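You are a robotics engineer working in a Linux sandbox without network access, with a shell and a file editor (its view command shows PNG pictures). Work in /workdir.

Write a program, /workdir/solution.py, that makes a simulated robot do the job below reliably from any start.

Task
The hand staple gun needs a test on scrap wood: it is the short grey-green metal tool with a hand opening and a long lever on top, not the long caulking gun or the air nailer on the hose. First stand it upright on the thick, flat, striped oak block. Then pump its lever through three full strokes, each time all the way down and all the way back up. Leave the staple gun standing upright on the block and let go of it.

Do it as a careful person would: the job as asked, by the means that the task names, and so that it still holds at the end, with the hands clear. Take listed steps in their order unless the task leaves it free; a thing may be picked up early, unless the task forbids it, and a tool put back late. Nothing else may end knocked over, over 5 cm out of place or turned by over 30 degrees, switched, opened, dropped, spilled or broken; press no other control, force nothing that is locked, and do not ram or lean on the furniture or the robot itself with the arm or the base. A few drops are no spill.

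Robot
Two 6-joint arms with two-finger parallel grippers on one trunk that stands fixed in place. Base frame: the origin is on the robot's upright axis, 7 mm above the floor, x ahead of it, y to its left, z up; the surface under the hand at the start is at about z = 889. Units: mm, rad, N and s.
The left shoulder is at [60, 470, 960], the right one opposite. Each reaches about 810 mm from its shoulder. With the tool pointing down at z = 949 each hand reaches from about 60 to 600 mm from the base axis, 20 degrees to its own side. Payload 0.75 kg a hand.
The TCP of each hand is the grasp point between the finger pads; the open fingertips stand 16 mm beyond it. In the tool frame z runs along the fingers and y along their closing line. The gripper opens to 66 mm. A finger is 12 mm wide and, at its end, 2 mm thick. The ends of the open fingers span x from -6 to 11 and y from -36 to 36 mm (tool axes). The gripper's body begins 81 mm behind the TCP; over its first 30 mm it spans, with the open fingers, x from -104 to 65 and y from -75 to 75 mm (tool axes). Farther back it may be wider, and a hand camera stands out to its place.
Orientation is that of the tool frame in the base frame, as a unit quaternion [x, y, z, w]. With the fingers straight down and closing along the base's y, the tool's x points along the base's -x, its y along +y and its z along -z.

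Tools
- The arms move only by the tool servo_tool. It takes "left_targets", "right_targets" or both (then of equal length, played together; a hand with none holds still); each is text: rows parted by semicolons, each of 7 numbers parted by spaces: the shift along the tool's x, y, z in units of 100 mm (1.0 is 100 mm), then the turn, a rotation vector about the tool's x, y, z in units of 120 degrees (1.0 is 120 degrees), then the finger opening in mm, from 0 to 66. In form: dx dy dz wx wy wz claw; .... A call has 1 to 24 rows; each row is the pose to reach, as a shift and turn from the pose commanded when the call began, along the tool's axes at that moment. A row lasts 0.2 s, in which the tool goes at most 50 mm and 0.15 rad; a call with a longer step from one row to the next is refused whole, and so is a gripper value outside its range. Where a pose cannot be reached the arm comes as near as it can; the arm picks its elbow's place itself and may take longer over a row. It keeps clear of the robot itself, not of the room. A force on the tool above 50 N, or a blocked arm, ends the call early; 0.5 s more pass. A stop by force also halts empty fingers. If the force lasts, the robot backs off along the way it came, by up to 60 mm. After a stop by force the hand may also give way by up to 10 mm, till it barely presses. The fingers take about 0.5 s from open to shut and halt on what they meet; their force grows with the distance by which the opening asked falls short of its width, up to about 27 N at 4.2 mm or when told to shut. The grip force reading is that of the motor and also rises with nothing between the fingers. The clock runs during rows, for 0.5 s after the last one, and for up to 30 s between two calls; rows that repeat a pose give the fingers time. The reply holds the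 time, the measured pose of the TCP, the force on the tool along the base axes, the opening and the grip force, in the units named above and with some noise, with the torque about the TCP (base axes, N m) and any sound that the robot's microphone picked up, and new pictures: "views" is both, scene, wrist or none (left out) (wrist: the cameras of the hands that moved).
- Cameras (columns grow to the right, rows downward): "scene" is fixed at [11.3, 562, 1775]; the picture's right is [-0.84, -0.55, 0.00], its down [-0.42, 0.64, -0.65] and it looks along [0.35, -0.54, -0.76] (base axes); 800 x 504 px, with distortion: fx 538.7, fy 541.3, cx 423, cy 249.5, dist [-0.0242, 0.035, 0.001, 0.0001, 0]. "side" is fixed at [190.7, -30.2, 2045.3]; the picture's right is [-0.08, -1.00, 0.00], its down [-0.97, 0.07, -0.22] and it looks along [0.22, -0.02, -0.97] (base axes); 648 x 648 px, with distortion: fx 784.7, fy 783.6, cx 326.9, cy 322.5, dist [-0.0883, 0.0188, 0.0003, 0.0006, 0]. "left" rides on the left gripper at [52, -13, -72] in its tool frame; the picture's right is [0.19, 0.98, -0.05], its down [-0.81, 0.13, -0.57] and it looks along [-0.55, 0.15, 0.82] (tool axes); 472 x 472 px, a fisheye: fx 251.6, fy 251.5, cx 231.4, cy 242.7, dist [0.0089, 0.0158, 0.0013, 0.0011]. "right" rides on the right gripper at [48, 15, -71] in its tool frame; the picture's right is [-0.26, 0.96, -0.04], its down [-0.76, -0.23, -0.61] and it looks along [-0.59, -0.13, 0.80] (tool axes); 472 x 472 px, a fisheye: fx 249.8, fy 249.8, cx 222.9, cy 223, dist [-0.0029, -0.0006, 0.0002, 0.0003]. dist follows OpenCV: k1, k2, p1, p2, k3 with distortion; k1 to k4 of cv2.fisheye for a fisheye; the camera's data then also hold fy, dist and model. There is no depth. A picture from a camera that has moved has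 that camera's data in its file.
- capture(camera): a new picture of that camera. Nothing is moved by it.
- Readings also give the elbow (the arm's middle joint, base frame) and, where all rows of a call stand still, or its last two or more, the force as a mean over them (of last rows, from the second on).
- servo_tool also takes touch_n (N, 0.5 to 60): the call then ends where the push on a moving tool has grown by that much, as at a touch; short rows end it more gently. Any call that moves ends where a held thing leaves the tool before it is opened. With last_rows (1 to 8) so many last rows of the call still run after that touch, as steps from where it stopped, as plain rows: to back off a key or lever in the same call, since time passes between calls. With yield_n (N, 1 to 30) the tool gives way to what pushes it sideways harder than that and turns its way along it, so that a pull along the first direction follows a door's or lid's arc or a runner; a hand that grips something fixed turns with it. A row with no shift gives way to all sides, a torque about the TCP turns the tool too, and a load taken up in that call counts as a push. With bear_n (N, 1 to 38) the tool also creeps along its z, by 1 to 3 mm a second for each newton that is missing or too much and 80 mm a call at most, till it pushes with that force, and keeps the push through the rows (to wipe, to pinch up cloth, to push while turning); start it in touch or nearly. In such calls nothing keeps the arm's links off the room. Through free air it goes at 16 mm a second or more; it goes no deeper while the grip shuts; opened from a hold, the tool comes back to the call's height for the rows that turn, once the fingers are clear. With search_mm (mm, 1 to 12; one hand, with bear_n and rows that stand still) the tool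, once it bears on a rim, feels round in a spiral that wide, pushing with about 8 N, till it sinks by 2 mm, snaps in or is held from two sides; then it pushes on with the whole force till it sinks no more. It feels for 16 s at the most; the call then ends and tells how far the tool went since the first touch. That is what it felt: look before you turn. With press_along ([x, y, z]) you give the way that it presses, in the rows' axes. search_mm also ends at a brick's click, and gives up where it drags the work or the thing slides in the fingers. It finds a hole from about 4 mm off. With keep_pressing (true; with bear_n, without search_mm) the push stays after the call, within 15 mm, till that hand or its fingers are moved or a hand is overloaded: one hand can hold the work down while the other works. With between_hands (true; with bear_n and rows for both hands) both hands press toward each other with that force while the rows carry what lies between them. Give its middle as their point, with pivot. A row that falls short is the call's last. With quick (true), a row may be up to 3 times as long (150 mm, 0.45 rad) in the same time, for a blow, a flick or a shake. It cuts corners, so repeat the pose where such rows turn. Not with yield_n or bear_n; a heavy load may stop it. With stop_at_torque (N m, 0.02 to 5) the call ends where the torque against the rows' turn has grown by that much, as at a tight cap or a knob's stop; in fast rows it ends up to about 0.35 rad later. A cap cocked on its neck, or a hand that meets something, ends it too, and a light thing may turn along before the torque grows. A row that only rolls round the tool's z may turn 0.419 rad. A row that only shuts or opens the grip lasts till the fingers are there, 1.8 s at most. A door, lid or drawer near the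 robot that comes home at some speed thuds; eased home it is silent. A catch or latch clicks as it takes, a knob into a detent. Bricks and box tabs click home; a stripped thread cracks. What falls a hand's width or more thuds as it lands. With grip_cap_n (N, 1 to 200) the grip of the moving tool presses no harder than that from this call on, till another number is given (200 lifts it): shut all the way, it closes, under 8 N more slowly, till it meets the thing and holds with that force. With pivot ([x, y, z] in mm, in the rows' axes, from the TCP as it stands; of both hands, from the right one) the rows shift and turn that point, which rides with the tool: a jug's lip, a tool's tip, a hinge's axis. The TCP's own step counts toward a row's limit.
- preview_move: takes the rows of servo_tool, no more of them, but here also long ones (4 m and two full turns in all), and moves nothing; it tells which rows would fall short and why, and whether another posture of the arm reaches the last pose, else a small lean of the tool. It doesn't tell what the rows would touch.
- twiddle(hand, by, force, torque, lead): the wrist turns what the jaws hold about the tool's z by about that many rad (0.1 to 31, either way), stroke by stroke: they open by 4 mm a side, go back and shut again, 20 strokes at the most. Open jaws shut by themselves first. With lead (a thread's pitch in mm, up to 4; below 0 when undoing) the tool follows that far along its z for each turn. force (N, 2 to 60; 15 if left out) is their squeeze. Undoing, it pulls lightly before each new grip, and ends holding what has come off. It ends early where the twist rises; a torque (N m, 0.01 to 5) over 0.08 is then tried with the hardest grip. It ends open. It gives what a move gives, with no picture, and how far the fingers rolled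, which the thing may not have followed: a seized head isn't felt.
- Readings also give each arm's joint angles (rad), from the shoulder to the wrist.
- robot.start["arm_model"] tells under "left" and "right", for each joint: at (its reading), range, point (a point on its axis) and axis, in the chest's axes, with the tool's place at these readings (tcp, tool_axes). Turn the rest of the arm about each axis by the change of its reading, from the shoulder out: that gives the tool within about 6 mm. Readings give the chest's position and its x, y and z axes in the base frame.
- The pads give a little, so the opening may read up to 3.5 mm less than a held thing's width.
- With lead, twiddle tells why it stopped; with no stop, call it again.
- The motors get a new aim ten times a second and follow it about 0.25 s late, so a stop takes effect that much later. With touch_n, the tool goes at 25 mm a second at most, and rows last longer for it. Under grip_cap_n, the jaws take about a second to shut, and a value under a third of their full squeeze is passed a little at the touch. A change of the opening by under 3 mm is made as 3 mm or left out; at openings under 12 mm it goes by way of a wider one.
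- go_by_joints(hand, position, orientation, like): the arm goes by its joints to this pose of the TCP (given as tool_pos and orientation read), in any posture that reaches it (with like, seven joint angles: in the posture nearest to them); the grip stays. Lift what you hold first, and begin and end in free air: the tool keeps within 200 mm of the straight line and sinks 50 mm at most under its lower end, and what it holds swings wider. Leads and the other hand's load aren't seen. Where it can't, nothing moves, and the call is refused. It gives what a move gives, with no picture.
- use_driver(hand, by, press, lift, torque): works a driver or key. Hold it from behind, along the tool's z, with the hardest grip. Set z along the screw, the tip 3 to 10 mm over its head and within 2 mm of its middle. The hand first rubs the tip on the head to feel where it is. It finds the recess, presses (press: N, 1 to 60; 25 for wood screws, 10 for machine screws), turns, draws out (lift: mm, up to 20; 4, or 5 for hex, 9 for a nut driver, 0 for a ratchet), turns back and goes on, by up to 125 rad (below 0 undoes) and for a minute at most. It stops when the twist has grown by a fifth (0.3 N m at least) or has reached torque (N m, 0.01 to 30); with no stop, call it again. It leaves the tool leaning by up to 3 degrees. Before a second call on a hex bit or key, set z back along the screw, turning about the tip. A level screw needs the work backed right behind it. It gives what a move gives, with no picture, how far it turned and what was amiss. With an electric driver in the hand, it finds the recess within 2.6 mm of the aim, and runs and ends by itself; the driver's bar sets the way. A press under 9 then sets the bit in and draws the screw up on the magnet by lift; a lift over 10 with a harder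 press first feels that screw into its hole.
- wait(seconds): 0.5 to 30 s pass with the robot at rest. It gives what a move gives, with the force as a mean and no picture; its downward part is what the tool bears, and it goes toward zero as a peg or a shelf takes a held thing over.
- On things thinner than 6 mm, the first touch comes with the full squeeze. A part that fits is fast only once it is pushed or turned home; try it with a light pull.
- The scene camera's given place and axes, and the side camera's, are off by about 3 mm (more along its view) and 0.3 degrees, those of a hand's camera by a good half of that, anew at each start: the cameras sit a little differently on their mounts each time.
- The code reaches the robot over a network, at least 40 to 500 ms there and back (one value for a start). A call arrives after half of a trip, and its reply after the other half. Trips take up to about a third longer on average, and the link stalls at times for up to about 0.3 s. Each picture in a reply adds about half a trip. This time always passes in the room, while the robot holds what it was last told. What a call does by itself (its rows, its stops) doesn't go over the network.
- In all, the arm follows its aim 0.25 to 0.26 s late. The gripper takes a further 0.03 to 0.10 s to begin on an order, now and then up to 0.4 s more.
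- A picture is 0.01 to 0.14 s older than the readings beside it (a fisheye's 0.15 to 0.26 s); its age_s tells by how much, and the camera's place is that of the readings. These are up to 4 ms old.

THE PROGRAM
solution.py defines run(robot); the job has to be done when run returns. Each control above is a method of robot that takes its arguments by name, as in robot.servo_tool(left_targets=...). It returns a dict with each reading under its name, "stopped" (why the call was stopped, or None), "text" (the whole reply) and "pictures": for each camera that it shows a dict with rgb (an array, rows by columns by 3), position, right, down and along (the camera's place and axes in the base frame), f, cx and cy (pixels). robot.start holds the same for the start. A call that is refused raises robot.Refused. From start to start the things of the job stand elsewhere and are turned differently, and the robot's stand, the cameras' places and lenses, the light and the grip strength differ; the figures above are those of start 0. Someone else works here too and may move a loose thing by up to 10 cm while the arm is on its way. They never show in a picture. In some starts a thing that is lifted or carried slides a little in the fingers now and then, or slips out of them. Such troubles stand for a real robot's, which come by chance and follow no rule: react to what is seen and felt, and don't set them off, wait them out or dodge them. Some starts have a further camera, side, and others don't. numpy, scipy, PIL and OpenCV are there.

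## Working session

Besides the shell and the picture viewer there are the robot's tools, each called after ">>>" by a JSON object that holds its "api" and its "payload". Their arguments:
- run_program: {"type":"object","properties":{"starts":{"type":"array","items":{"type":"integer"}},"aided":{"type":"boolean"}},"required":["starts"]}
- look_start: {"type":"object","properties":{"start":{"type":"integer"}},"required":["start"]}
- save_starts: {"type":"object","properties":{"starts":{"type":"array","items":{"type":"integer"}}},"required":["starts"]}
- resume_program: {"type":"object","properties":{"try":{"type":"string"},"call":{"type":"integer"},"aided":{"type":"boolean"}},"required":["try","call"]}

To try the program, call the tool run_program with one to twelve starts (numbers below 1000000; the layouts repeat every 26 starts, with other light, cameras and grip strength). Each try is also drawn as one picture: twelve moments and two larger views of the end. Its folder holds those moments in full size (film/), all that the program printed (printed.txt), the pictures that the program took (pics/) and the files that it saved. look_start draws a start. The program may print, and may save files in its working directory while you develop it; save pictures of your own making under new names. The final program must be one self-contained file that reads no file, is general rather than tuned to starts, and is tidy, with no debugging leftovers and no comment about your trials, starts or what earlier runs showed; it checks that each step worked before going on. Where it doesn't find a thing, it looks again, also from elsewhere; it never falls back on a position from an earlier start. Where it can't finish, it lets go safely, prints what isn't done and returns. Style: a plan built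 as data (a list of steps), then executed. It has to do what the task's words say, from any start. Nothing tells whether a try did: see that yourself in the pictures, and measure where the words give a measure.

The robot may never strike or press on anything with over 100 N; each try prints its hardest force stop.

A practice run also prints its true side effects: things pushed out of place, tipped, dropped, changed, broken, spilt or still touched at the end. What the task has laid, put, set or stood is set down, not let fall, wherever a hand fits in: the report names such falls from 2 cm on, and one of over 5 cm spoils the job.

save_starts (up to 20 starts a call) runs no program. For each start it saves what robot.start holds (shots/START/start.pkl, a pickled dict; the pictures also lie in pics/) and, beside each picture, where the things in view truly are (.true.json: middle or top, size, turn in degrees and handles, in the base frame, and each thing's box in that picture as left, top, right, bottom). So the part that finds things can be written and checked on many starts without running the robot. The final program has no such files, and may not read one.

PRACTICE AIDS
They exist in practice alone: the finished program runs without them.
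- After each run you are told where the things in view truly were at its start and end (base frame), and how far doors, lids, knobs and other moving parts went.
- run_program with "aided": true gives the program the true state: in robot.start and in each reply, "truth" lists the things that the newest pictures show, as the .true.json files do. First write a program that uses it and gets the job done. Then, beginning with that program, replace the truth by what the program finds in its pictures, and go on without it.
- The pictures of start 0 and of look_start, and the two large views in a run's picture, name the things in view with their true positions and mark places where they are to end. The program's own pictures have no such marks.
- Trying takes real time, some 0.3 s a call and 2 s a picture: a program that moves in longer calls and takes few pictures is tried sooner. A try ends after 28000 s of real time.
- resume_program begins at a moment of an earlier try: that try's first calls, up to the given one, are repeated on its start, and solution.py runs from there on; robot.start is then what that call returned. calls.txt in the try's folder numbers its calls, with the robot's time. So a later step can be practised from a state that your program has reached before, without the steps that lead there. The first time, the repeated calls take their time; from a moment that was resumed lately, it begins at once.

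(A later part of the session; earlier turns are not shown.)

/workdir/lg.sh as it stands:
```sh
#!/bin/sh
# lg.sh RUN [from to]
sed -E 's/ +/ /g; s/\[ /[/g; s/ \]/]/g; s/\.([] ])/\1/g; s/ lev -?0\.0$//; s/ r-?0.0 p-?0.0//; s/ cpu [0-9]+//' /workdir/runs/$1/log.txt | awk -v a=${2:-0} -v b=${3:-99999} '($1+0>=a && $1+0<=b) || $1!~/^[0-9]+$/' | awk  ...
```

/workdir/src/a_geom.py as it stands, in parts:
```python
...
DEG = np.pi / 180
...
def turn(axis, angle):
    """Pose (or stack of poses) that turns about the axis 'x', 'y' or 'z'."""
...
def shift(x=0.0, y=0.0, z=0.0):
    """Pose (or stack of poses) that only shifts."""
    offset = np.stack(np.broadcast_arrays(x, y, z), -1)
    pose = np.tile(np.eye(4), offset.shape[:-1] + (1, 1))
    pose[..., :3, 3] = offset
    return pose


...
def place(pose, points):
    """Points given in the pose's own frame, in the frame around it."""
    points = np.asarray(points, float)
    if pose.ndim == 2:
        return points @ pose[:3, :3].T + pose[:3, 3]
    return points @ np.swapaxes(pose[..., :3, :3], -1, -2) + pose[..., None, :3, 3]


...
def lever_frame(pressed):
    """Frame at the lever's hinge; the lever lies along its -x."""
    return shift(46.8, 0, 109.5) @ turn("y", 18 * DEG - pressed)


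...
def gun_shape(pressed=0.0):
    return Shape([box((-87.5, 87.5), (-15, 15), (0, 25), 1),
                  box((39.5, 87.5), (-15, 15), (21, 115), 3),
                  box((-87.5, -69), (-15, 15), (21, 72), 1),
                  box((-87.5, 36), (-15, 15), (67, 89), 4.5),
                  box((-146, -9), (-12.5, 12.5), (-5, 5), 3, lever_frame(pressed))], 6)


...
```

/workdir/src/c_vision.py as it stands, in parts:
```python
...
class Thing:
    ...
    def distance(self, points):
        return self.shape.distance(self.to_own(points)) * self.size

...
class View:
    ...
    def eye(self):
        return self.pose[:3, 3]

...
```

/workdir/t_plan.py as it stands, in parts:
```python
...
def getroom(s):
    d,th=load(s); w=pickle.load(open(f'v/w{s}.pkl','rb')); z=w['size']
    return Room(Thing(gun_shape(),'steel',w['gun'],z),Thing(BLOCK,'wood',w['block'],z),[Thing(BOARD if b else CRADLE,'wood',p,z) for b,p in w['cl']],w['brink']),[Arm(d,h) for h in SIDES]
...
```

>>> {"api": "run_program", "payload": {"starts": [321,347,373,271,297,315,332,334], "aided": true}}

```text
start 321: the program ran to its end; ended at 587 s after 502 calls; force stops 8, the hardest at 50 N; side effects: none; picture: runs/025_start321/film.png
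truly, at the start (base frame, mm): staple gun middle [698.0, 216.0, 1037.0], turned -23.0 degrees; oak worktop offcut middle [688.0, -214.0, 995.0], turned 106.0 degrees; staple gun lever middle [671.0, 227.0, 1119.0], turned to -0.0 degrees (shut 0.0, open 24.0)
truly, at the end (base frame, mm): staple gun middle [690.0, -255.0, 1077.0], turned 157.0 degrees; oak worktop offcut middle [688.0, -214.0, 995.0], turned 106.0 degrees; staple gun lever middle [717.0, -267.0, 1159.0], turned to -0.0 degrees (shut 0.0, open 24.0)
truly, parts that move: staple gun lever turns from 0 (shut) to 24 (open) degrees: -0 at the start, -0 to 22.9 on the way, -0 at the end; caulking gun trigger turns from 0 (shut) to 24 (open) degrees: -0 at the start, -0 to -0 on the way, -0 at the end; marking bench drawer slides from 0 (shut) to 343 (open) mm: 0 at the start, 0 to 0 on the way, 0 at the end; nailer safety nose slides from 0 (shut) to 9 (open) mm: -0 at the start, -0 to -0 on the way, -0 at the end; nailer trigger slides from 0 (shut) to 8 (open) mm: -0 at the start, -0 to -0 on the way, -0 at the end; nailer magazine slides from 0 (shut) to 118 (open) mm: 0 at the start, 0 to 0 on the way, 0 at the end; nailer magazine catch slides from 0 (shut) to 3 (open) mm: -0 at the start, -0 to -0 on the way, -0 at the end; air coupler collar slides from 0 (shut) to 6 (open) mm: -0 at the start, -0 to -0 on the way, -0 at the end
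97 slide there is no clear way for gun / 303 right 1 (right 50 N (the readings are f / 317 right 1 (right 50 N (the readings are f / 329 right 1 (right 50 N (the readings are f / 342 right 1 (right 50 N (the readings are f / 342 press_down the lever did not go all the way  / 409 right 6 (right 50 N (the readings are f / 441 right 5 (right 50 N (the readings are f / 464 right 1 (right 50 N (the rea

start 347: the program ran to its end; ended at 616 s after 442 calls; force stops 3, the hardest at 50 N; side effects: none; picture: runs/025_start347/film.png
truly, at the start (base frame, mm): staple gun middle [698.0, 216.0, 1037.0], turned -23.0 degrees; oak worktop offcut middle [688.0, -214.0, 995.0], turned 106.0 degrees; staple gun lever middle [671.0, 227.0, 1119.0], turned to -0.0 degrees (shut 0.0, open 24.0)
truly, at the end (base frame, mm): staple gun middle [693.0, -257.0, 1077.0], turned 158.0 degrees; oak worktop offcut middle [688.0, -214.0, 995.0], turned 106.0 degrees; staple gun lever middle [720.0, -269.0, 1159.0], turned to -0.0 degrees (shut 0.0, open 24.0)
truly, parts that move: staple gun lever turns from 0 (shut) to 24 (open) degrees: -0 at the start, -0 to 23.2 on the way, -0 at the end; caulking gun trigger turns from 0 (shut) to 24 (open) degrees: -0 at the start, -0 to -0 on the way, -0 at the end; marking bench drawer slides from 0 (shut) to 343 (open) mm: 0 at the start, 0 to 0 on the way, 0 at the end; nailer safety nose slides from 0 (shut) to 9 (open) mm: -0 at the start, -0 to -0 on the way, -0 at the end; nailer magazine slides from 0 (shut) to 118 (open) mm: 0 at the start, 0 to 0 on the way, 0 at the end; nailer trigger slides from 0 (shut) to 8 (open) mm: -0 at the start, -0 to -0 on the way, -0 at the end; nailer magazine catch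 slides from 0 (shut) to 3 (open) mm: -0 at the start, -0 to -0 on the way, -0 at the end; air coupler collar slides from 0 (shut) to 6 (open) mm: -0 at the start, -0 to -0 on the way, -0 at the end
79 slide there is no clear way for gun / 303 right 1 (right 50 N (the readings are f / 316 right 1 (right 50 N (the readings are f / 335 bear_down the fingers are not on the lever / 384 right 1 (right 50 N (the readings are f

start 373: the program ran to its end; ended at 876 s after 425 calls; force stops 0; side effects: stapler tipped; stapler was dropped, not set down; staple gun was let fall 8 cm into its place; picture: runs/025_start373/film.png
truly, at the start (base frame, mm): staple gun middle [698.0, 216.0, 1037.0], turned -23.0 degrees; oak worktop offcut middle [688.0, -214.0, 995.0], turned 106.0 degrees; staple gun lever middle [671.0, 227.0, 1119.0], turned to -0.0 degrees (shut 0.0, open 24.0)
truly, at the end (base frame, mm): staple gun middle [606.0, 23.0, 991.0], turned -168.0 degrees; oak worktop offcut middle [688.0, -214.0, 995.0], turned 106.0 degrees; staple gun lever middle [618.0, 110.0, 991.0], turned to -0.0 degrees (shut 0.0, open 24.0)
truly, parts that move: staple gun lever turns from 0 (shut) to 24 (open) degrees: -0 at the start, -0 to 1.1 on the way, -0 at the end; caulking gun trigger turns from 0 (shut) to 24 (open) degrees: -0 at the start, -0 to -0 on the way, -0 at the end; marking bench drawer slides from 0 (shut) to 343 (open) mm: 0 at the start, 0 to 0 on the way, 0 at the end; nailer safety nose slides from 0 (shut) to 9 (open) mm: -0 at the start, -0 to -0 on the way, -0 at the end; nailer trigger slides from 0 (shut) to 8 (open) mm: -0 at the start, -0 to -0 on the way, -0 at the end
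Not done: the staple gun and the oak block were not both found. The staple gun was not seen standing on the block; 0 of 3 strokes were made.
77 look gun or the block is not where it was / 81 look gun or the block is not where it was / 87 look gun or the block is not where it was / 91 look gun or the block is not where it was / 97 look gun or the block is not where it was / 101 look gun or the block is not where it was / 107 look gun or the block is not where it was / 148 slide there is no clear way for gun / 251 right 14 (right hand):

start 271: the program ran to its end; ended at 239 s after 207 calls; force stops 0; side effects: none; picture: runs/025_start271/film.png
truly, at the start (base frame, mm): staple gun middle [620.0, 208.0, 920.0], turned 88.0 degrees; oak worktop offcut middle [503.0, -86.0, 884.0], turned -94.0 degrees; staple gun lever middle [620.0, 182.0, 991.0], turned to -0.0 degrees (shut 0.0, open 24.0); nozzle cap middle [612.0, 366.0, 891.0], turned 24.0 degrees
truly, at the end (base frame, mm): staple gun middle [492.0, -54.0, 955.0], turned 123.0 degrees; oak worktop offcut middle [503.0, -85.0, 884.0], turned -94.0 degrees; staple gun lever middle [506.0, -76.0, 1026.0], turned to -0.0 degrees (shut 0.0, open 24.0)
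truly, parts that move: staple gun lever turns from 0 (shut) to 24 (open) degrees: -0 at the start, -0 to 24 on the way, -0 at the end; caulking gun rod slides from 0 (shut) to 126 (open) mm: 0 at the start, 0 to 0 on the way, 0 at the end; iron heat dial turns from 0 (shut) to 270 (open) degrees: 0 at the start, 0 to 0 on the way, 0 at the end; marking bench drawer slides from 0 (shut) to 298 (open) mm: 0 at the start, 0 to 0 on the way, 0 at the end; nailer safety nose slides from 0 (shut) to 7 (open) mm: -0 at the start, -0 to -0 on the way, -0 at the end; caulking gun trigger turns from 0 (shut) to 24 (open) degrees: -0 at the start, -0 to -0 on the way, -0 at the end; nailer trigger slides from 0 (shut) to 7 (open) mm: -0 at the start, -0 to -0 on the way, -0 at the end; nailer magazine slides from 0 (shut) to 103 (open) mm: 0 at the start, 0 to 0 on the way, 0 at the end

start 297: the program ran to its end; ended at 338 s after 254 calls; force stops 0; side effects: none; picture: runs/025_start297/film.png
truly, at the start (base frame, mm): staple gun middle [620.0, 208.0, 920.0], turned 88.0 degrees; oak worktop offcut middle [503.0, -86.0, 884.0], turned -94.0 degrees; staple gun lever middle [620.0, 182.0, 991.0], turned to -0.0 degrees (shut 0.0, open 24.0)
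truly, at the end (base frame, mm): staple gun middle [493.0, -79.0, 955.0], turned 110.0 degrees; oak worktop offcut middle [503.0, -85.0, 884.0], turned -94.0 degrees; staple gun lever middle [502.0, -103.0, 1026.0], turned to -0.0 degrees (shut 0.0, open 24.0)
truly, parts that move: staple gun lever turns from 0 (shut) to 24 (open) degrees: -0 at the start, -0 to 24 on the way, -0 at the end; caulking gun rod slides from 0 (shut) to 126 (open) mm: 0 at the start, 0 to 0 on the way, 0 at the end; caulking gun trigger turns from 0 (shut) to 24 (open) degrees: -0 at the start, -0 to -0 on the way, -0 at the end; marking bench drawer slides from 0 (shut) to 298 (open) mm: 0 at the start, 0 to 0 on the way, 0 at the end; iron heat dial turns from 0 (shut) to 270 (open) degrees: 0 at the start, 0 to 0 on the way, 0 at the end; nailer safety nose slides from 0 (shut) to 7 (open) mm: -0 at the start, -0 to -0 on the way, -0 at the end; nailer trigger slides from 0 (shut) to 7 (open) mm: -0 at the start, -0 to -0 on the way, -0 at the end; nailer magazine slides from 0 (shut) to 103 (open) mm: 0 at the start, 0 to 0 on the way, 0 at the end

start 315: the program ran to its end; ended at 299 s after 229 calls; force stops 0; side effects: none; picture: runs/025_start315/film.png
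truly, at the start (base frame, mm): staple gun middle [643.0, 203.0, 821.0], turned 96.0 degrees; oak worktop offcut middle [484.0, -78.0, 785.0], turned 17.0 degrees; staple gun lever middle [645.0, 177.0, 893.0], turned to -0.0 degrees (shut 0.0, open 24.0); nozzle cap middle [619.0, 348.0, 792.0], turned -5.0 degrees; nailer safety nose middle [618.0, -180.0, 795.0], slid to -0.0 (shut 0.0, open 8.0)
truly, at the end (base frame, mm): staple gun middle [459.0, -83.0, 857.0], turned 151.0 degrees; oak worktop offcut middle [484.0, -78.0, 785.0], turned 17.0 degrees; staple gun lever middle [482.0, -95.0, 929.0], turned to -0.0 degrees (shut 0.0, open 24.0)
truly, parts that move: staple gun lever turns from 0 (shut) to 24 (open) degrees: -0 at the start, -0 to 24 on the way, -0 at the end; nailer safety nose slides from 0 (shut) to 8 (open) mm: -0 at the start, -0 to -0 on the way, -0 at the end; caulking gun trigger turns from 0 (shut) to 24 (open) degrees: -0 at the start, -0 to -0 on the way, -0 at the end; iron heat dial turns from 0 (shut) to 270 (open) degrees: 0 at the start, 0 to 0 on the way, 0 at the end; marking bench drawer slides from 0 (shut) to 302 (open) mm: 0 at the start, 0 to 0 on the way, 0 at the end; brads bench drawer slides from 0 (shut) to 302 (open) mm: 0 at the start, 0 to 0 on the way, 0 at the end; nailer trigger slides from 0 (shut) to 7 (open) mm: -0 at the start, -0 to -0 on the way, -0 at the end; nailer magazine slides from 0 (shut) to 104 (open) mm: 0 at the start, 0 to 0 on the way, 0 at the end

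start 332: the program ran to its end; ended at 261 s after 195 calls; force stops 0; side effects: none; picture: runs/025_start332/film.png
truly, at the start (base frame, mm): staple gun middle [542.0, 221.0, 1054.0], turned 125.0 degrees; oak worktop offcut middle [470.0, -161.0, 1014.0], turned 98.0 degrees; staple gun lever middle [559.0, 197.0, 1136.0], turned to -0.0 degrees (shut 0.0, open 24.0); nozzle cap middle [552.0, 428.0, 1022.0], turned 10.0 degrees; caulking gun middle [569.0, 617.0, 1016.0], turned 10.0 degrees; caulking gun trigger middle [574.0, 730.0, 1013.0], turned to -0.0 degrees (shut 0.0, open 24.0); nailer magazine middle [664.0, -283.0, 1036.0], slid to 0.0 (shut 0.0, open 117.0); nailer magazine catch middle [708.0, -350.0, 1036.0], slid to -0.0 (shut 0.0, open 3.0); caulking gun rod middle [478.0, 852.0, 1021.0], slid to 0.0 (shut 0.0, open 144.0)
truly, at the end (base frame, mm): staple gun middle [414.0, -133.0, 1095.0], turned 110.0 degrees; oak worktop offcut middle [470.0, -160.0, 1014.0], turned 98.0 degrees; staple gun lever middle [424.0, -160.0, 1176.0], turned to -0.0 degrees (shut 0.0, open 24.0); nozzle cap middle [552.0, 428.0, 1022.0], turned 10.0 degrees; caulking gun middle [569.0, 617.0, 1016.0], turned 10.0 degrees
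truly, parts that move: staple gun lever turns from 0 (shut) to 24 (open) degrees: -0 at the start, -0 to 24 on the way, -0 at the end; caulking gun trigger turns from 0 (shut) to 24 (open) degrees: -0 at the start, -0 to -0 on the way, -0 at the end; nailer magazine slides from 0 (shut) to 117 (open) mm: 0 at the start, 0 to 0 on the way, 0 at the end; nailer magazine catch slides from 0 (shut) to 3 (open) mm: -0 at the start, -0 to -0 on the way, -0 at the end; caulking gun rod slides from 0 (shut) to 144 (open) mm: 0 at the start, 0 to 0 on the way, 0 at the end; marking bench drawer slides from 0 (shut) to 340 (open) mm: 0 at the start, 0 to 0 on the way, 0 at the end; nailer safety nose slides from 0 (shut) to 9 (open) mm: -0 at the start, -0 to -0 on the way, -0 at the end; nailer trigger slides from 0 (shut) to 7 (open) mm: -0 at the start, -0 to -0 on the way, -0 at the end

start 334: the program ran to its end; ended at 424 s after 315 calls; force stops 1, the hardest at 50 N; side effects: none; picture: runs/025_start334/film.png
truly, at the start (base frame, mm): staple gun middle [653.0, 114.0, 928.0], turned 78.0 degrees; oak worktop offcut middle [501.0, -238.0, 887.0], turned 98.0 degrees; staple gun lever middle [647.0, 85.0, 1009.0], turned to -0.0 degrees (shut 0.0, open 24.0); caulking gun rod middle [472.0, 657.0, 895.0], slid to 0.0 (shut 0.0, open 143.0); caulking gun middle [687.0, 529.0, 890.0], turned 48.0 degrees; caulking gun trigger middle [622.0, 620.0, 887.0], turned to -0.0 degrees (shut 0.0, open 24.0)
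truly, at the end (base frame, mm): staple gun middle [498.0, -252.0, 968.0], turned 132.0 degrees; oak worktop offcut middle [501.0, -238.0, 887.0], turned 98.0 degrees; staple gun lever middle [518.0, -274.0, 1049.0], turned to -0.0 degrees (shut 0.0, open 24.0)
truly, parts that move: staple gun lever turns from 0 (shut) to 24 (open) degrees: -0 at the start, -0 to 24 on the way, -0 at the end; caulking gun rod slides from 0 (shut) to 143 (open) mm: 0 at the start, 0 to 0 on the way, 0 at the end; caulking gun trigger turns from 0 (shut) to 24 (open) degrees: -0 at the start, -0 to -0 on the way, -0 at the end; nailer safety nose slides from 0 (shut) to 8 (open) mm: -0 at the start, -0 to -0 on the way, -0 at the end; marking bench drawer slides from 0 (shut) to 338 (open) mm: 0 at the start, 0 to 0 on the way, 0 at the end; nailer magazine slides from 0 (shut) to 116 (open) mm: 0 at the start, 0 to 0 on the way, 0 at the end; nailer trigger slides from 0 (shut) to 7 (open) mm: -0 at the start, -0 to -0 on the way, -0 at the end; nailer magazine catch slides from 0 (shut) to 3 (open) mm: -0 at the start, -0 to -0 on the way, -0 at the end
298 right 1 (right 50 N (the readings are f
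```

```bash
cd /workdir && python chk.py '025*'; ./lg.sh 025_start373 55 275 | grep -v "^[0-9]* mv . z1[23]" | cut -c1-180 | sed 's/skew \[[^]]*\]//' 
```

```text
025_start271 t238 peaks [24.0, 24.0, 24.0] F42 margin 17 tilt end 0 max 9 hi 50 takes 1 surveys 1  
025_start297 t336 peaks [24.0, 24.0, 24.0] F45 margin 35 tilt end 0 max 20 hi 57 takes 2 surveys 1  
025_start315 t298 peaks [24.0, 24.0, 24.0] F39 margin 22 tilt end 0 max 6 hi 53 takes 2 surveys 1  
025_start321 t586 peaks [19.5, 22.9, 20.8, 20.9] F48 margin 14 tilt end 0 max 7 hi 58 takes 4 surveys 3 side 
025_start332 t259 peaks [24.0, 24.0, 24.0] F44 margin 9 tilt end 0 max 13 hi 55 takes 1 surveys 1  
025_start334 t421 peaks [24.0, 24.0, 24.0] F44 margin 35 tilt end 0 max 4 hi 59 takes 3 surveys 1 side 
025_start347 t615 peaks [19.1, 19.2, 21.6, 23.2] F48 margin 15 tilt end 0 max 6 hi 60 takes 4 surveys 3  
025_start373 t875 peaks [] F0 margin -133 tilt end 90 max 90 hi 55 takes 5 surveys 9  
56 look [620.1 52.8 972.3] y-80.9 err [3.1 4.8 -3.1] 0.1 sup sc0.69/38 le0.72/22 ri0.83/37 blk 0.91 lv0  | T [617 48 1037] y-81.0 t0
56 STEP take R x67 p-68f [610.4 39.7 972.3 -84]
63 look [620 52.3 972.3] y-80.8 err [3 4.3 -3.1] 0.2 sup sc0.78/53 le0.84/53 ri0.66/11 blk 0.85 lv0  
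64 mv r z1111.6 e-5,1,-6 d91 L14 F-31,7,-3 g66 
65 mv r z1116.9 e-7,-3,-6 d90 L41 F6,-2,-4 g66 
69 look [620.1 52.5 972.3] y-80.6 err [3.1 4.5 -3.1] 0.4 sup sc0.72/53 le0.83/50 ri0.78/36 blk 0.85 lv0  
70 mv r z1074.8 e-7,1,-3 d92 L7 F8,0,5 g66 
71 mv r z1076.8 e-9,-2,-4 d91 L39 F21,-5,-1 g66 
72 mv r z1080.9 e-9,-3,-1 d90 L36 F-9,1,-4 g66 
73 mv r z1085.0 d90 L32 F12,-3,0 g32 | T [655 48 1038] y-108.0 t9
73 STEP slide [630.4 -20.3 972.3 -156]
77 !! SETBACK in look the staple gun or the block is not where it was
77 look [620.1 52.5 972.3] y-80.6 err [-34.9 4.5 -4.1] 27.4 sup sc0.72/53 le0.83/50 ri0.78/36 blk 0.85 lv0  
77 STEP get_clear
81 !! SETBACK in look the staple gun or the block is not where it was
81 look [620.1 52.5 972.3] y-80.6 err [-34.9 4.5 -4.1] 27.4 sup sc0.72/53 le0.83/50 ri0.78/36 blk 0.85 lv0  
81 STEP set_down
82 mv r z1084.8 e6,-5,0 d90 L27 F30,-8,4 g32 
82 STEP lower [621.5 -14.4 1085 -63.6]
83 mv r z1085.0 e6,-4,6 d90 L21 F20,-6,4 g32 
87 !! SETBACK in look the staple gun or the block is not where it was
87 look [612.1 52.5 972.3] y-80.6 err [-42.9 4.5 -4.1] 27.4 sup sc0.37/52 le0.36/49 ri0.45/30 blk 0.85 lv10  
91 !! SETBACK in look the staple gun or the block is not where it was
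91 look [612.1 52.5 972.3] y-80.6 err [-42.9 4.5 -4.1] 27.4 sup sc0.37/52 le0.36/49 ri0.45/30 blk 0.85 lv10  
91 STEP set_down
91 STEP lower [629 -13.9 1084.6 -62]
92 mv r z1084.9 e0,0,6 d89 L21 F22,-4,4 g32 
93 mv r z1084.7 e0,0,12 d88 L15 F26,-8,6 g32 
97 !! SETBACK in look the staple gun or the block is not where it was
97 look [620.4 53.8 972.6] y-80.8 r0.3 p0.4 err [-34.9 5.4 -3.7] 27.2 sup sc0.70/53 le0.81/50 ri0.72/35 blk 0.86 lv0  
101 !! SETBACK in look the staple gun or the block is not where it was
101 look [620.4 53.8 972.6] y-80.8 r0.3 p0.4 err [-34.9 5.4 -3.7] 27.2 sup sc0.70/53 le0.81/50 ri0.72/35 blk 0.86 lv0  
101 STEP set_down
101 STEP lower [628.8 -13.9 1083.4 -58.6]
102 mv r z1084.5 e0,0,6 d87 L21 F31,-5,4 g32 
103 mv r z1084.8 e-1,1,12 d87 L15 F32,-6,7 g32 | T [654 48 1038] y-108.0 t10
107 !! SETBACK in look the staple gun or the block is not where it was
107 look [620.4 55.8 973.5] y-80.7 r0.7 p1.4 err [-34.1 6.2 -2.8] 27.3 sup sc0.70/53 le0.73/49 ri0.63/37 blk 0.86 lv2  
107 STEP let_go
108 mv r z1080.7 d87 L19 F5,-1,0 g66 | T [664 45 1037] y-108.0 t0
112 look [668.7 47.7 972.3] y-107.2 err [4.7 2.7 -3.1] 0.8 sup sc0.79/53 le0.84/60 ri0.73/26 blk 0.84 lv0  
113 mv r z1073.2 e-2,4,-5 d86 L14 F-31,5,-2 g66 
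114 mv r z1074.2 e-1,4,-9 d85 L17 F-26,4,-2 g66 
129 look [668.6 48.5 972.3] y-107.3 err [4.6 3.5 -3.1] 0.7 sup sc0.73/60 le0.86/67 ri0.80/39 blk 0.89 lv0 skew 
129 STEP take R x68 p-69f [668.6 48.5 972.3 -107.3]
134 look [668.6 48 972.3] y-107.1 err [4.6 3 -3.1] 0.9 sup sc0.75/62 le0.87/67 ri0.80/26 blk 0.85 lv0  
135 mv r z1109.0 e-4,2,-8 d97 L16 F-29,6,-2 g66 
136 mv r z1111.8 e-6,-1,-12 d95 L48 F3,-1,-5 g66 
140 look [668.7 47.6 972.3] y-107.4 err [4.7 2.6 -3.1] 0.6 sup sc0.73/59 le0.86/61 ri0.72/34 blk 0.84 lv0  
141 mv r z1075.1 e-2,2,-2 d99 L11 F-26,6,-2 g66 
142 mv r z1081.5 e-3,3,2 d98 L35 F-11,2,-5 g66 
143 mv r z1079.1 e-5,1,3 d98 L13 F11,-3,5 g66 
144 mv r z1076.4 d98 L15 F-20,5,-1 g33 | T [669 44 1037] y-111.0 t1
144 STEP slide [629.1 -21.1 972.3 -156]
148 look [675.2 45.3 972.1] y-110.1 r1.7 p-0.1 err [4.5 2 -3.2] 0.9 sup sc0.80/45 le0.85/61 ri0.81/30 blk 0.83 lv0  
148 !! SETBACK in slide there is no clear way for the staple gun
148 STEP get_clear
152 look [675.1 45.3 972.1] y-110.1 r1.7 p-0.1 err [4.4 2 -3.2] 0.9 sup sc0.81/45 le0.86/61 ri0.79/29 blk 0.83 lv0  
152 STEP set_down
153 mv r z1078.2 e6,-5,0 d98 L28 F18,-5,2 g33 | T [668 43 1037] y-111.0 t1
153 STEP lower [639.7 -21.6 1078.5 -108.2]
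154 mv r z1077.8 e6,-5,6 d98 L22 F27,-7,6 g33 | T [669 43 1037] y-112.0 t1
155 mv r z1077.7 e6,-4,11 d96 L16 F24,-6,5 g32 | T [670 43 1037] y-113.0 t1
159 look [675.7 42.6 970] y-114.1 r1.2 p-0.6 err [4.8 0.7 -5.4] -1.1 sup sc0.62/41 le0.83/63 ri0.78/32 blk 0.79 lv0  
159 STEP slide [674.1 44.5 972.3 -114.1]
163 look [675.3 42.4 970] y-114.0 r1.1 p-0.7 err [4.5 0.6 -5.4] -1.0 sup sc0.64/41 le0.84/63 ri0.79/31 blk 0.80 lv0  
163 STEP let_go
164 mv r z1074.6 d97 L19 F16,-3,3 g66 | T [671 43 1037] y-113.0 t0
168 look [674.8 43.5 972.3] y-114.3 err [3.8 0.5 -3.1] -1.3 sup sc0.57/53 le0.84/61 ri0.68/37 blk 0.78 lv0  
182 look [674.7 45.8 972.3] y-113.3 err [3.7 2.8 -3.1] -0.3 sup sc0.69/53 le0.86/69 ri0.81/33 blk 0.89 lv0 skew 
182 STEP take R x68 p-68f [674.7 45.8 972.3 -113.3]
187 look [675.1 45.3 972.3] y-112.8 err [4.1 2.3 -3.1] 0.2 sup sc0.69/53 le0.85/69 ri0.81/31 blk 0.87 lv0  
188 mv r z1111.9 e-3,2,-5 d99 L13 F-29,7,-2 g66 
192 look [675 45.4 972.3] y-113.0 err [4 2.4 -3.1] -0.0 sup sc0.72/53 le0.85/63 ri0.71/36 blk 0.86 lv0  
193 mv r z1078.8 e-1,1,1 d101 L7 F6,0,4 g66 
194 mv r z1077.2 d101 L9 F-9,2,1 g33 | T [671 43 1037] y-114.0 t0
194 STEP slide [615.4 -21.6 972.3 -156]
198 look [675.3 44 971.6] y-113.0 r-0.0 p-0.5 err [4.5 1.5 -3.7] 1.0 sup sc0.74/42 le0.84/63 ri0.69/33 blk 0.85 lv0  
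199 mv r z1079.5 e1,-6,0 d110 L29 F8,-4,1 g32 | T [685 44 1037] y-129.0 t1
200 mv r z1084.4 e-3,-6,5 d102 L26 F-36,-8,-8 g32 | T [656 88 1037] y-144.0 t1
201 mv r z1086.5 e-1,2,7 d140 L37 F31,5,0 g32 | T [633 62 1037] y-151.0 t0
202 mv r z1088.3 e0,3,8 d175 L31 F26,4,0 g32 | T [621 20 1037] y-155.0 t0
202 STEP lower [563.4 -20.5 1077.9 -151.1]
203 mv r z1088.3 e-1,3,6 d175 L20 F-19,-3,-3 g32 | T [621 18 1037] y-156.0 t0
204 mv r z1088.0 e-1,3,12 d176 L5 F14,3,6 g32 
208 look [627 22.2 973.1] y-152.8 r0.1 p2.6 err [3.4 3 -2.3] 3.2 sup sc0.77/53 le0.80/65 ri0.82/39 blk 0.83 lv0  
209 mv r z1078.5 e0,2,-1 d182 L38 F28,3,-1 g32 | T [616 0 1037] y-160.0 t0
210 mv r z1078.0 e0,5,-1 d201 L37 F25,6,-1 g32 | T [611 -20 1037] y-159.0 t0
210 STEP lower [557.1 -49.8 1077 -159]
211 mv r z1078.1 e0,5,6 d201 L10 F8,2,4 g32 | T [610 -20 1037] y-159.0 t0
215 look [616.4 -18.1 971.4] y-155.7 r0.7 p2.8 err [3.4 1.3 -4] 3.3 sup sc0.77/54 le0.79/55 ri0.82/43 blk 0.82 lv0  
215 STEP let_go
216 mv r z1074.5 d201 L10 F2,0,0 g66 
220 look [614.4 -19.2 972.3] y-156.1 err [4.4 0.8 -3.1] 2.9 sup sc0.74/56 le0.81/54 ri0.76/58 blk 0.83 lv0  
225 look [613.8 -18 972.3] y-158.7 err [3.8 2 -3.1] 0.3 sup sc0.89/67 le0.82/56 ri0.86/40 blk 0.88 lv0  
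225 STEP take R x19 p-72 [615.4 -21.6 972.3 -156]
231 look [614 -17.9 972.3] y-158.6 err [4 2.1 -3.1] 0.4 sup sc0.89/67 le0.82/56 ri0.81/75 blk 0.75 lv0  
232 mv r z1133.6 e1,-2,-2 d142 L6 F5,0,7 g66 
236 look [613.6 -18 972.3] y-158.4 err [3.6 2 -3.1] 0.6 sup sc0.90/56 le0.82/54 ri0.81/98 blk 0.87 lv0  
237 mv r z1101.5 e-1,-2,6 d159 L34 F29,4,2 g66 
238 mv r z1088.9 e-1,-1,-2 d162 L5 F7,1,7 g66 
239 mv r z1088.5 e-2,0,-7 d163 L41 F-2,0,-7 g66 
240 mv r z1098.2 e-1,3,-3 d158 L12 F-25,-4,-6 g66 
241 mv r z1098.7 d158 L11 F-22,-2,0 g27 
241 STEP slide [615.4 -21.6 972.3 -156]
245 look [614.5 -17.4 973.6] y-158.7 r0.6 p0.1 err [4.2 3.1 -1.7] 0.3 sup sc0.89/52 le0.81/54 ri0.71/70 blk 0.88 lv0  
245 STEP lift_over [689.3 -259 1012.9 154.2]
246 mv r z1156.1 e0,1,-6 d128 L33 F-37,-5,-20 g27 | T [610 -19 1092] y-159.0 t1
250 look [613.8 -15.7 1027.2] y-158.6 r-0.0 p0.8 err [3 3 -3.1] 0.4 sup sc0.85/56 le0.81/49 ri0.73/72 blk 0.90 lv0  
251 !! SETBACK in drive the right arm did not get there: stopped in row 14 (right hand): the held thing left the tool; the commanded pose is now the measu
251 mv r z1167.6 e-1,2,3 d121 L0 F-24,-4,-11 g0 | T [606 23 991] y-168.0 t90
251 STEP get_clear
251 STEP set_down
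251 !! SETBACK in set_down the staple gun is not in the hand
251 STEP set_down
251 !! SETBACK in set_down the staple gun is not in the hand
251 STEP set_down
251 !! SETBACK in set_down the staple gun is not in the hand
251 STEP let_go
252 mv r z1167.6 d121 L0 F-17,-3,-8 g66 
256 !! SETBACK in look the staple gun or the block is not where it was
256 look [613.8 -15.7 972.3] y-158.6 err [7.8 -38.7 42.9] 9.4 sup sc0.24/61 le0.29/56 ri0.24/68 blk 0.88 lv22  
```

View /workdir/runs/025_start373/film.png

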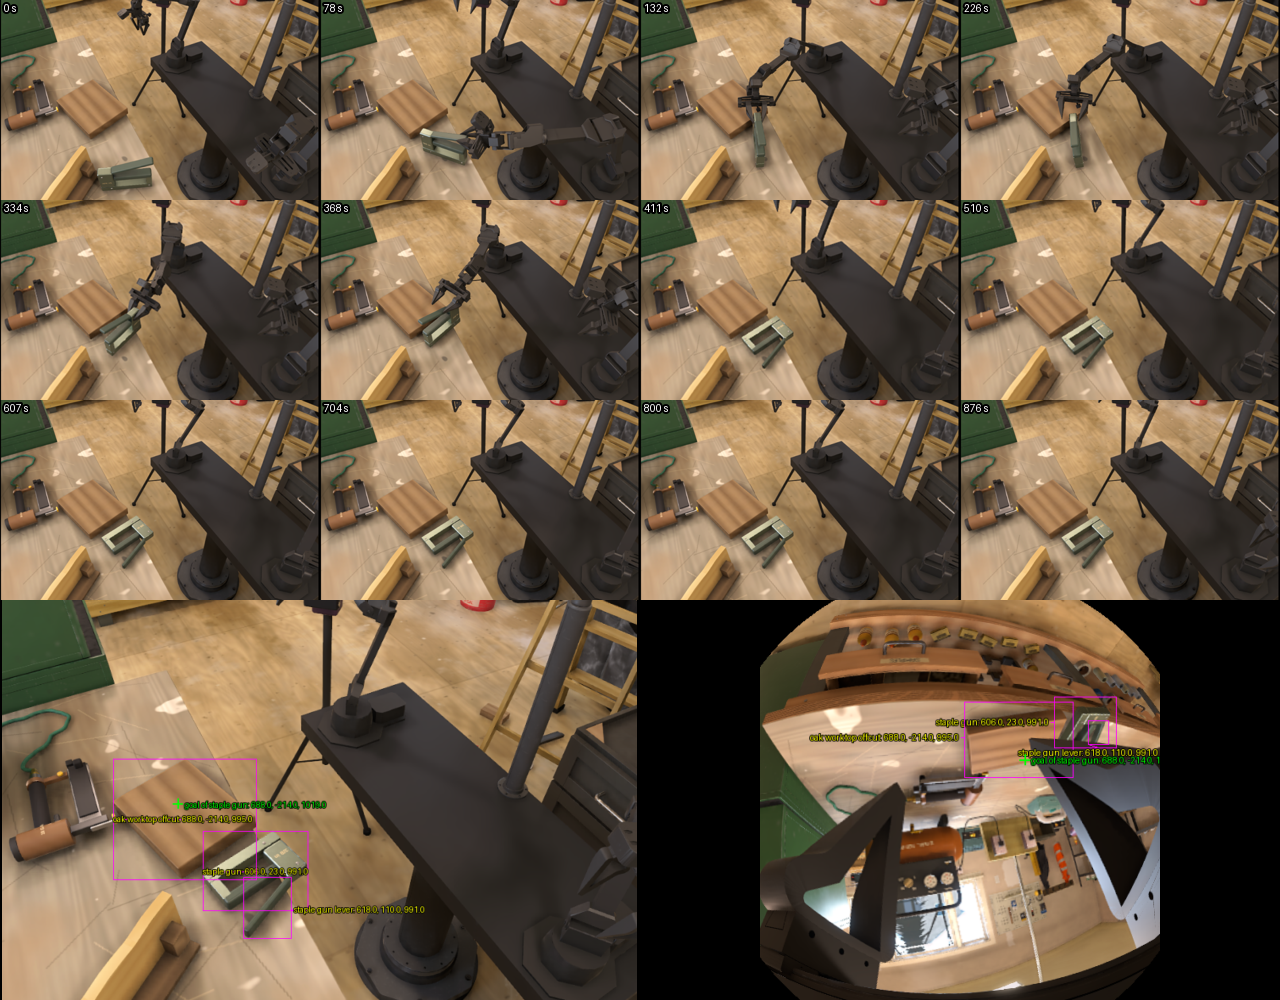

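```bash
cd /workdir; ./lg.sh 025_start321 385 470 | cut -c1-180 | sed 's/skew \[[^]]*\]//; s/| T \[[^]]*\] y[-0-9.]* t0//' 
```

```text
385 mv r z1174.1 e-1,-1,5 d124 L-11 F0,1,11 g0  lev 3.5
386 mv r z1167.2 e0,-1,3 d124 L-14 F-19,1,2 g0  lev 6.6
387 mv r z1163.6 e-1,0,6 d124 L-20 F-7,0,9 g0  lev 8.2
388 mv r z1158.4 e-1,0,4 d123 L-24 F-21,0,4 g0  lev 10.6
389 mv r z1155.3 e-1,0,7 d122 L-31 F-23,0,6 g0  lev 12.2
390 mv r z1152.1 e0,0,7 d120 L-37 F2,1,20 g0  lev 13.6
391 mv r z1147.8 e0,0,5 d121 L-43 F11,0,26 g0  lev 15.4
392 mv r z1145.0 e0,-1,7 d121 L-50 F-31,0,6 g0  lev 16.9
393 mv r z1144.3 e-1,-1,9 d121 L-59 F6,0,29 g0  lev 17.1
394 mv r z1143.3 e0,-1,9 d121 L-68 F1,-1,29 g0  lev 17.6
395 mv r z1142.3 e-1,-1,9 d121 L-76 F-17,0,22 g0  lev 18.2
396 mv r z1138.9 e0,-1,6 d122 L-83 F-34,-1,17 g0  lev 20.3
397 mv r z1137.7 e0,-1,3 d122 L-86 F-42,0,14 g0  lev 21.0
398 mv r z1137.6 d122 L-88 F-31,-1,20 g0 
399 mv r z1138.0 d122 L-91 F5,-1,39 g0  lev 20.7
400 mv r z1136.5 d122 L-91 F8,0,43 g0  lev 21.5
401 mv r z1135.7 d122 L-92 F7,-1,44 g0  lev 22.0
402 mv r z1134.3 d122 L-92 F8,0,46 g0  lev 22.9
403 mv r z1134.8 d122 L-88 F-42,-1,18 g0  lev 22.7
408 look [691.5 -251.9 1011.6] y157.4 err [3.5 3.1 -3.5] 0.4 sup sc0.64/7 si0.66/28 le0.37/8 ri0.86/28 blk 0.93 lv24   lev 
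408 STEP let_up
409 !! SETBACK in drive the right arm did not get there: stopped in row 6 (right hand): the force on the tool passed its limit at 50 N (the readings are f
409 mv r z1164.6 d120 L0 F-10,0,1 g0  lev 7.7
410 mv r z1171.0 d124 L8 F12,0,10 g0  lev 4.6
411 mv r z1194.9 e0,-1,-8 d119 L17 F-29,1,-13 g0 
416 look [691.1 -252 1011.6] y156.5 err [3.1 3 -3.5] -0.5 sup sc0.80/27 si0.69/27 le0.56/15 ri0.84/38 blk 0.94 lv0  
416 STEP press_down
417 mv r z1186.5 e-1,0,0 d119 L15 F12,1,10 g0 
417 STEP bear_down
418 mv r z1178.0 e1,0,2 d124 L13 F29,0,18 g0  lev 2.5
419 mv r z1179.2 e-3,1,6 d122 L8 F-21,0,-6 g0  lev 1.9
420 mv r z1175.4 e-1,1,6 d125 L1 F6,0,9 g0  lev 3.6
421 mv r z1173.2 e-2,0,8 d125 L-5 F9,1,13 g0  lev 4.4
422 mv r z1169.0 e-1,0,5 d125 L-11 F-13,0,3 g0  lev 6.6
423 mv r z1164.7 e-1,0,5 d126 L-16 F-6,0,9 g0  lev 8.5
424 mv r z1158.9 e-1,0,4 d125 L-20 F-23,0,2 g0  lev 11.0
425 mv r z1155.2 e-1,0,6 d124 L-26 F-29,1,3 g0  lev 12.7
426 mv r z1153.4 e-1,0,8 d124 L-34 F7,0,23 g0  lev 13.5
427 mv r z1148.9 e0,0,5 d121 L-39 F-33,0,5 g0  lev 15.7
428 mv r z1148.0 e-1,0,4 d120 L-43 F-31,0,5 g0  lev 16.2
429 mv r z1147.3 e-1,0,9 d120 L-52 F-19,0,16 g0  lev 16.4
430 mv r z1145.8 e0,0,8 d120 L-61 F-9,1,25 g0  lev 17.0
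431 mv r z1145.3 e-1,0,9 d120 L-70 F0,0,31 g0  lev 17.5
432 mv r z1142.1 e-1,0,6 d121 L-76 F-2,2,33 g0  lev 19.5
433 mv r z1140.9 e-1,0,4 d121 L-80 F-30,0,21 g0  lev 20.0
434 mv r z1139.6 e0,0,3 d122 L-83 F-46,1,15 g0  lev 20.8
435 mv r z1140.4 d122 L-80 F-45,0,13 g0  lev 20.2
440 look [691.5 -251.7 1011.6] y157.6 err [3.5 3.3 -3.5] 0.6 sup sc0.45/6 si0.66/28 le0.38/8 ri0.85/29 blk 0.93 lv24  
440 STEP let_up
441 !! SETBACK in drive the right arm did not get there: stopped in row 5 (right hand): the force on the tool passed its limit at 50 N (the readings are f
441 mv r z1160.6 d120 L0 F-10,0,1 g0 | T [688 -255 1077] y157.0 t1 lev 8.0
442 mv r z1168.7 d126 L10 F22,-1,16 g0  lev 3.8
443 mv r z1194.6 e0,-2,-9 d119 L17 F-30,0,-14 g0 
448 look [691.3 -252.1 1011.6] y156.7 err [3.3 2.9 -3.5] -0.3 sup sc0.81/30 si0.67/27 le0.56/15 ri0.85/55 blk 0.94 lv0  
448 STEP press_down
449 mv r z1184.5 e-2,2,-2 d119 L17 F14,1,10 g0 
449 STEP bear_down
450 mv r z1176.9 e1,1,3 d121 L14 F26,0,17 g0  lev 2.7
451 mv r z1174.0 e-1,2,7 d124 L8 F26,1,18 g0  lev 4.1
452 mv r z1170.6 e-3,0,6 d125 L1 F-15,0,0 g0 | T [688 -256 1078] y157.0 t1 lev 5.7
453 mv r z1170.9 e-3,1,10 d125 L-8 F13,0,18 g0 | T [688 -255 1077] y157.0 t1 lev 5.5
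454 mv r z1164.6 e-1,1,3 d124 L-11 F-16,2,3 g0  lev 8.3
455 mv r z1161.3 e-1,2,6 d123 L-18 F-5,1,11 g0  lev 9.8
456 mv r z1156.9 e-1,1,5 d121 L-23 F-23,2,5 g0  lev 11.8
457 mv r z1153.2 e-1,1,6 d121 L-29 F-18,2,10 g0  lev 13.5
458 mv r z1150.2 e-1,1,7 d122 L-36 F4,2,23 g0  lev 14.9
459 mv r z1148.3 e-1,1,8 d121 L-43 F-9,3,17 g0  lev 15.7
460 mv r z1146.2 e-1,1,8 d121 L-51 F-16,3,18 g0  lev 16.7
461 mv r z1146.0 e-1,1,10 d121 L-61 F-8,3,25 g0  lev 16.8
462 mv r z1143.7 e-1,1,7 d121 L-68 F-29,2,19 g0  lev 18.0
463 mv r z1143.4 e-1,0,4 d121 L-73 F-43,3,14 g0  lev 18.3
464 !! SETBACK in drive the right arm did not get there: stopped in row 1 (right hand): the force on the tool passed its limit at 50 N (the readings are f
464 mv r z1167.7 e-5,2,29 d121 L0 F-4,0,5 g0 | T [688 -256 1077] y157.0 t1 lev 7.3
464 STEP bear_down
465 mv r z1163.8 e0,2,6 d121 L-6 F22,0,22 g0  lev 8.6
466 mv r z1161.4 e-1,1,7 d123 L-13 F1,0,10 g0  lev 9.7
467 mv r z1158.5 e-2,0,7 d123 L-20 F-14,0,5 g0  lev 11.4
468 mv r z1154.5 e-2,1,6 d124 L-26 F-13,1,6 g0  lev 12.9
469 mv r z1151.3 e-1,1,6 d121 L-32 F-12,0,10 g0  lev 14.4
470 mv r z1149.6 e-1,1,8 d121 L-40 F5,1,23 g0  lev 15.1
```

```bash
cd /workdir && ./lg.sh 025_start297 34 100 | cut -c1-180 | sed 's/skew \[[^]]*\]//' 
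```

```text
36 look [585.2 205.5 872.7] y95.9 r-2.3 p-0.7 err [-2.9 -0.4 6] -1.1 sup sc0.88/104 le0.84/60 ri0.65/15 blk 0.92 lv0  | T [586 205 920] y97.0 t2
36 STEP let_go
37 mv l z966.4 d214 L3 F3,0,7 g66 | T [588 205 920] y97.0 t0
41 look [586.9 204.9 874.1] y96.9 err [-1.1 -0.1 7.5] -0.1 sup sc0.86/97 le0.72/47 ri0.67/15 blk 0.87 lv0  
42 mv l z1068.5 e2,1,0 d183 L24 F31,2,8 g66 
46 look [586.6 205 874.1] y96.5 err [-1.4 -0 7.5] -0.5 sup sc0.86/111 le0.84/93 ri0.67/15 blk 0.92 lv0  
46 STEP take L x8 p-56 [581.6 205.2 874.1 96]
47 mv l z1069.4 e0,1,-1 d177 L6 F-27,-2,-13 g66 
48 mv l z1089.7 e-1,0,-4 d169 L14 F15,3,6 g66 
52 look [587.1 204.6 874.1] y96.7 err [-0.9 -0.4 7.5] -0.3 sup sc0.86/111 le0.88/77 ri0.66/15 blk 0.91 lv0  
53 mv l z1017.6 e0,-2,-4 d199 L14 F13,3,4 g66 
57 look [587.9 204.7 874.1] y96.7 err [-0.1 -0.3 7.5] -0.3 sup sc0.88/97 le0.83/92 ri0.68/15 blk 0.90 lv0  
58 mv l z980.5 e-1,-1,-1 d208 L3 F3,1,5 g66 
59 mv l z979.2 d209 L5 F-10,-2,2 g21 | T [587 205 920] y97.0 t1
59 STEP slide [581.6 205.2 874.1 96]
63 look [585.4 204.2 873.6] y98.1 r0.4 p2.2 err [-1.5 1.2 7] 1.1 sup sc0.83/83 le0.73/69 ri0.63/15 blk 0.91 lv0  
63 STEP lift_over [486.7 -83.6 909.2 109.5]
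64 mv l z1031.7 e3,3,-2 d189 L33 F-18,-5,-13 g22 | T [602 187 967] y97.0 t20
68 look [604.9 168.4 926.4] y97.7 r-0.7 p19.9 err [-0.2 -0.4 9.4] 0.7 sup sc0.83/92 le0.68/79 ri0.68/10 blk 0.91 lv0  
69 mv l z1047.5 e4,4,-6 d183 L37 F-16,-5,-14 g22 | T [603 188 982] y97.0 t19
73 look [605.7 170.9 940.4] y97.9 r-0.6 p19.3 err [-0.3 0.6 8.6] 0.9 sup sc0.82/93 le0.71/78 ri0.59/6 blk 0.89 lv0  
74 mv l z1062.1 e4,5,-3 d178 L34 F-19,-6,-14 g22 | T [605 189 996] y97.0 t19
78 look [607.4 172.8 955.3] y97.6 r-1.3 p18.6 err [-1.1 -0.2 8.7] 0.6 sup sc0.81/96 le0.69/75 ri0.60/6 blk 0.90 lv0  | T [605 190 997] y97.0 t19
79 mv l z1054.5 e2,3,-8 d182 L27 F4,1,-3 g22 | T [590 117 988] y100.0 t19
83 look [592.2 100.2 945.2] y100.7 r-0.2 p18.9 err [-2.3 1.5 7.6] 0.7 sup sc0.79/95 le0.71/81 ri0.70/20 blk 0.91 lv0  | T [591 116 988] y100.0 t19
84 mv l z1066.7 e3,4,-2 d177 L36 F-21,-4,-15 g22 | T [593 117 1000] y99.0 t18
88 look [594.9 101.7 957.2] y100.1 r-1.3 p18.5 err [-2.4 1.4 7.7] 1.1 sup sc0.79/98 le0.69/77 ri0.71/19 blk 0.92 lv0  
89 mv l z1054.8 e0,2,-11 d182 L32 F-13,-1,-9 g22 | T [562 36 987] y102.0 t18
93 look [562.6 21.2 943.4] y102.9 r-0.5 p17.9 err [-3.6 1.3 7.1] 0.9 sup sc0.80/96 le0.71/80 ri0.76/36 blk 0.89 lv0  
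94 mv l z1066.6 e3,2,-6 d178 L43 F-18,-3,-15 g22 | T [566 35 998] y103.0 t18
98 look [568.4 20.2 956.4] y102.0 r-1.9 p17.3 err [-2.8 0.6 8.2] -1.0 sup sc0.84/100 le0.81/70 ri0.76/35 blk 0.91 lv0  | T [566 35 999] y103.0 t18
99 mv l z1058.9 e0,1,-11 d181 L34 F11,2,-2 g22 | T [524 -35 989] y106.0 t17
```

```bash
cd /workdir && cat > t1.py <<'EOF'
from t_plan import *
room,hands=getroom(9)
for size in (0.93,1.06):
  hand=hands[1]
  gun, body = Thing(gun_shape(), "steel", np.eye(4), size), np.vstack(hand.body)
  for spot in [*place(lever_frame(0), [(-r, 0, 0) for r in (70,80,90,100)]),(0,0,80),(-10,0,80),(-20,0,80),(-30,0,80),(-40,0,80)]:
    spot=np.array(spot); o=[]
    for roll in (0,np.pi):
        for pitch in range(40,97,8):
            pose = shift(*spot * size) @ turn("y", np.pi - pitch*DEG) @ turn("z", roll) @ shift(z=6)
            o.append('%3d'%gun.distance(place(pose, body)).min())
        o.append('|')
    print(size,spot.round(),*o)
EOF
python t1.py
```

```text
0.93 [-20.   0. 131.]  11   8   8   4   5   4   0  -8 |  15   8   8   4   5   4   8   0 |
0.93 [-29.   0. 134.]  20  17  15  14  14  14   8   0 |  20  17  15  14  14  14  15   9 |
0.93 [-39.   0. 137.]  28  26  23  23  23  23  17   8 |  28  26  23  23  23  23  23  18 |
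0.93 [-48.   0. 140.]  36  34  32  32  32  32  26  17 |  36  34  32  32  32  32  32  27 |
0.93 [ 0  0 80]   1  -3   0  -3  -5  -6  -8 -10 |   1  -3   0  -3  -3  -3  -6  -8 |
0.93 [-10   0  80]  -1  -2  -2   0   2  -2  -4 -10 |  -1  -2  -2   0  -3  -3  -4  -3 |
0.93 [-20   0  80]  -3   1  -4   5   3  -2   0  -8 |  -3   1  -4   0  -2  -3  -2   5 |
0.93 [-30   0  80]  -3   0  -1   8   5   6   8   0 |  -3   0  -1  -2  -2  -3   4  14 |
0.93 [-40   0  80]   0  -2   1  11   7  14  18   9 |   0  -2   1   0   0   0   9  21 |
1.06 [-20.   0. 131.]   2   2  -1  -3   3  -3  -9 -10 |  13   2  -1  -3   3  -3  -1  -7 |
1.06 [-29.   0. 134.]  12   9   8   5   5   5   0  -7 |  14   9   8   5   5   5   8   2 |
1.06 [-39.   0. 137.]  21  19  16  16  15  16  10   2 |  21  19  16  16  15  16  16  12 |
1.06 [-48.   0. 140.]  31  29  26  26  26  26  20  12 |  31  29  26  26  26  26  26  22 |
1.06 [ 0  0 80]  -4  -9  -8  -7 -10  -9  -9 -11 |  -4  -2  -4  -3 -10  -8 -10 -12 |
1.06 [-10   0  80]  -3  -4  -2  -2  -6  -7  -6 -10 |  -3  -4  -2  -2  -3  -4  -6 -12 |
1.06 [-20   0  80]  -4  -3  -4  -1  -3  -3  -6 -10 |  -4  -3  -4  -4  -4  -5   0  -4 |
1.06 [-30   0  80]  -2  -3   0   1  -2  -3   1  -5 |  -2  -3   0  -3  -3  -4   5   5 |
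1.06 [-40   0  80]  -2   0   8   3  -1   6  12   3 |  -2   0  -3  -3  -5   0  11  16 |
```

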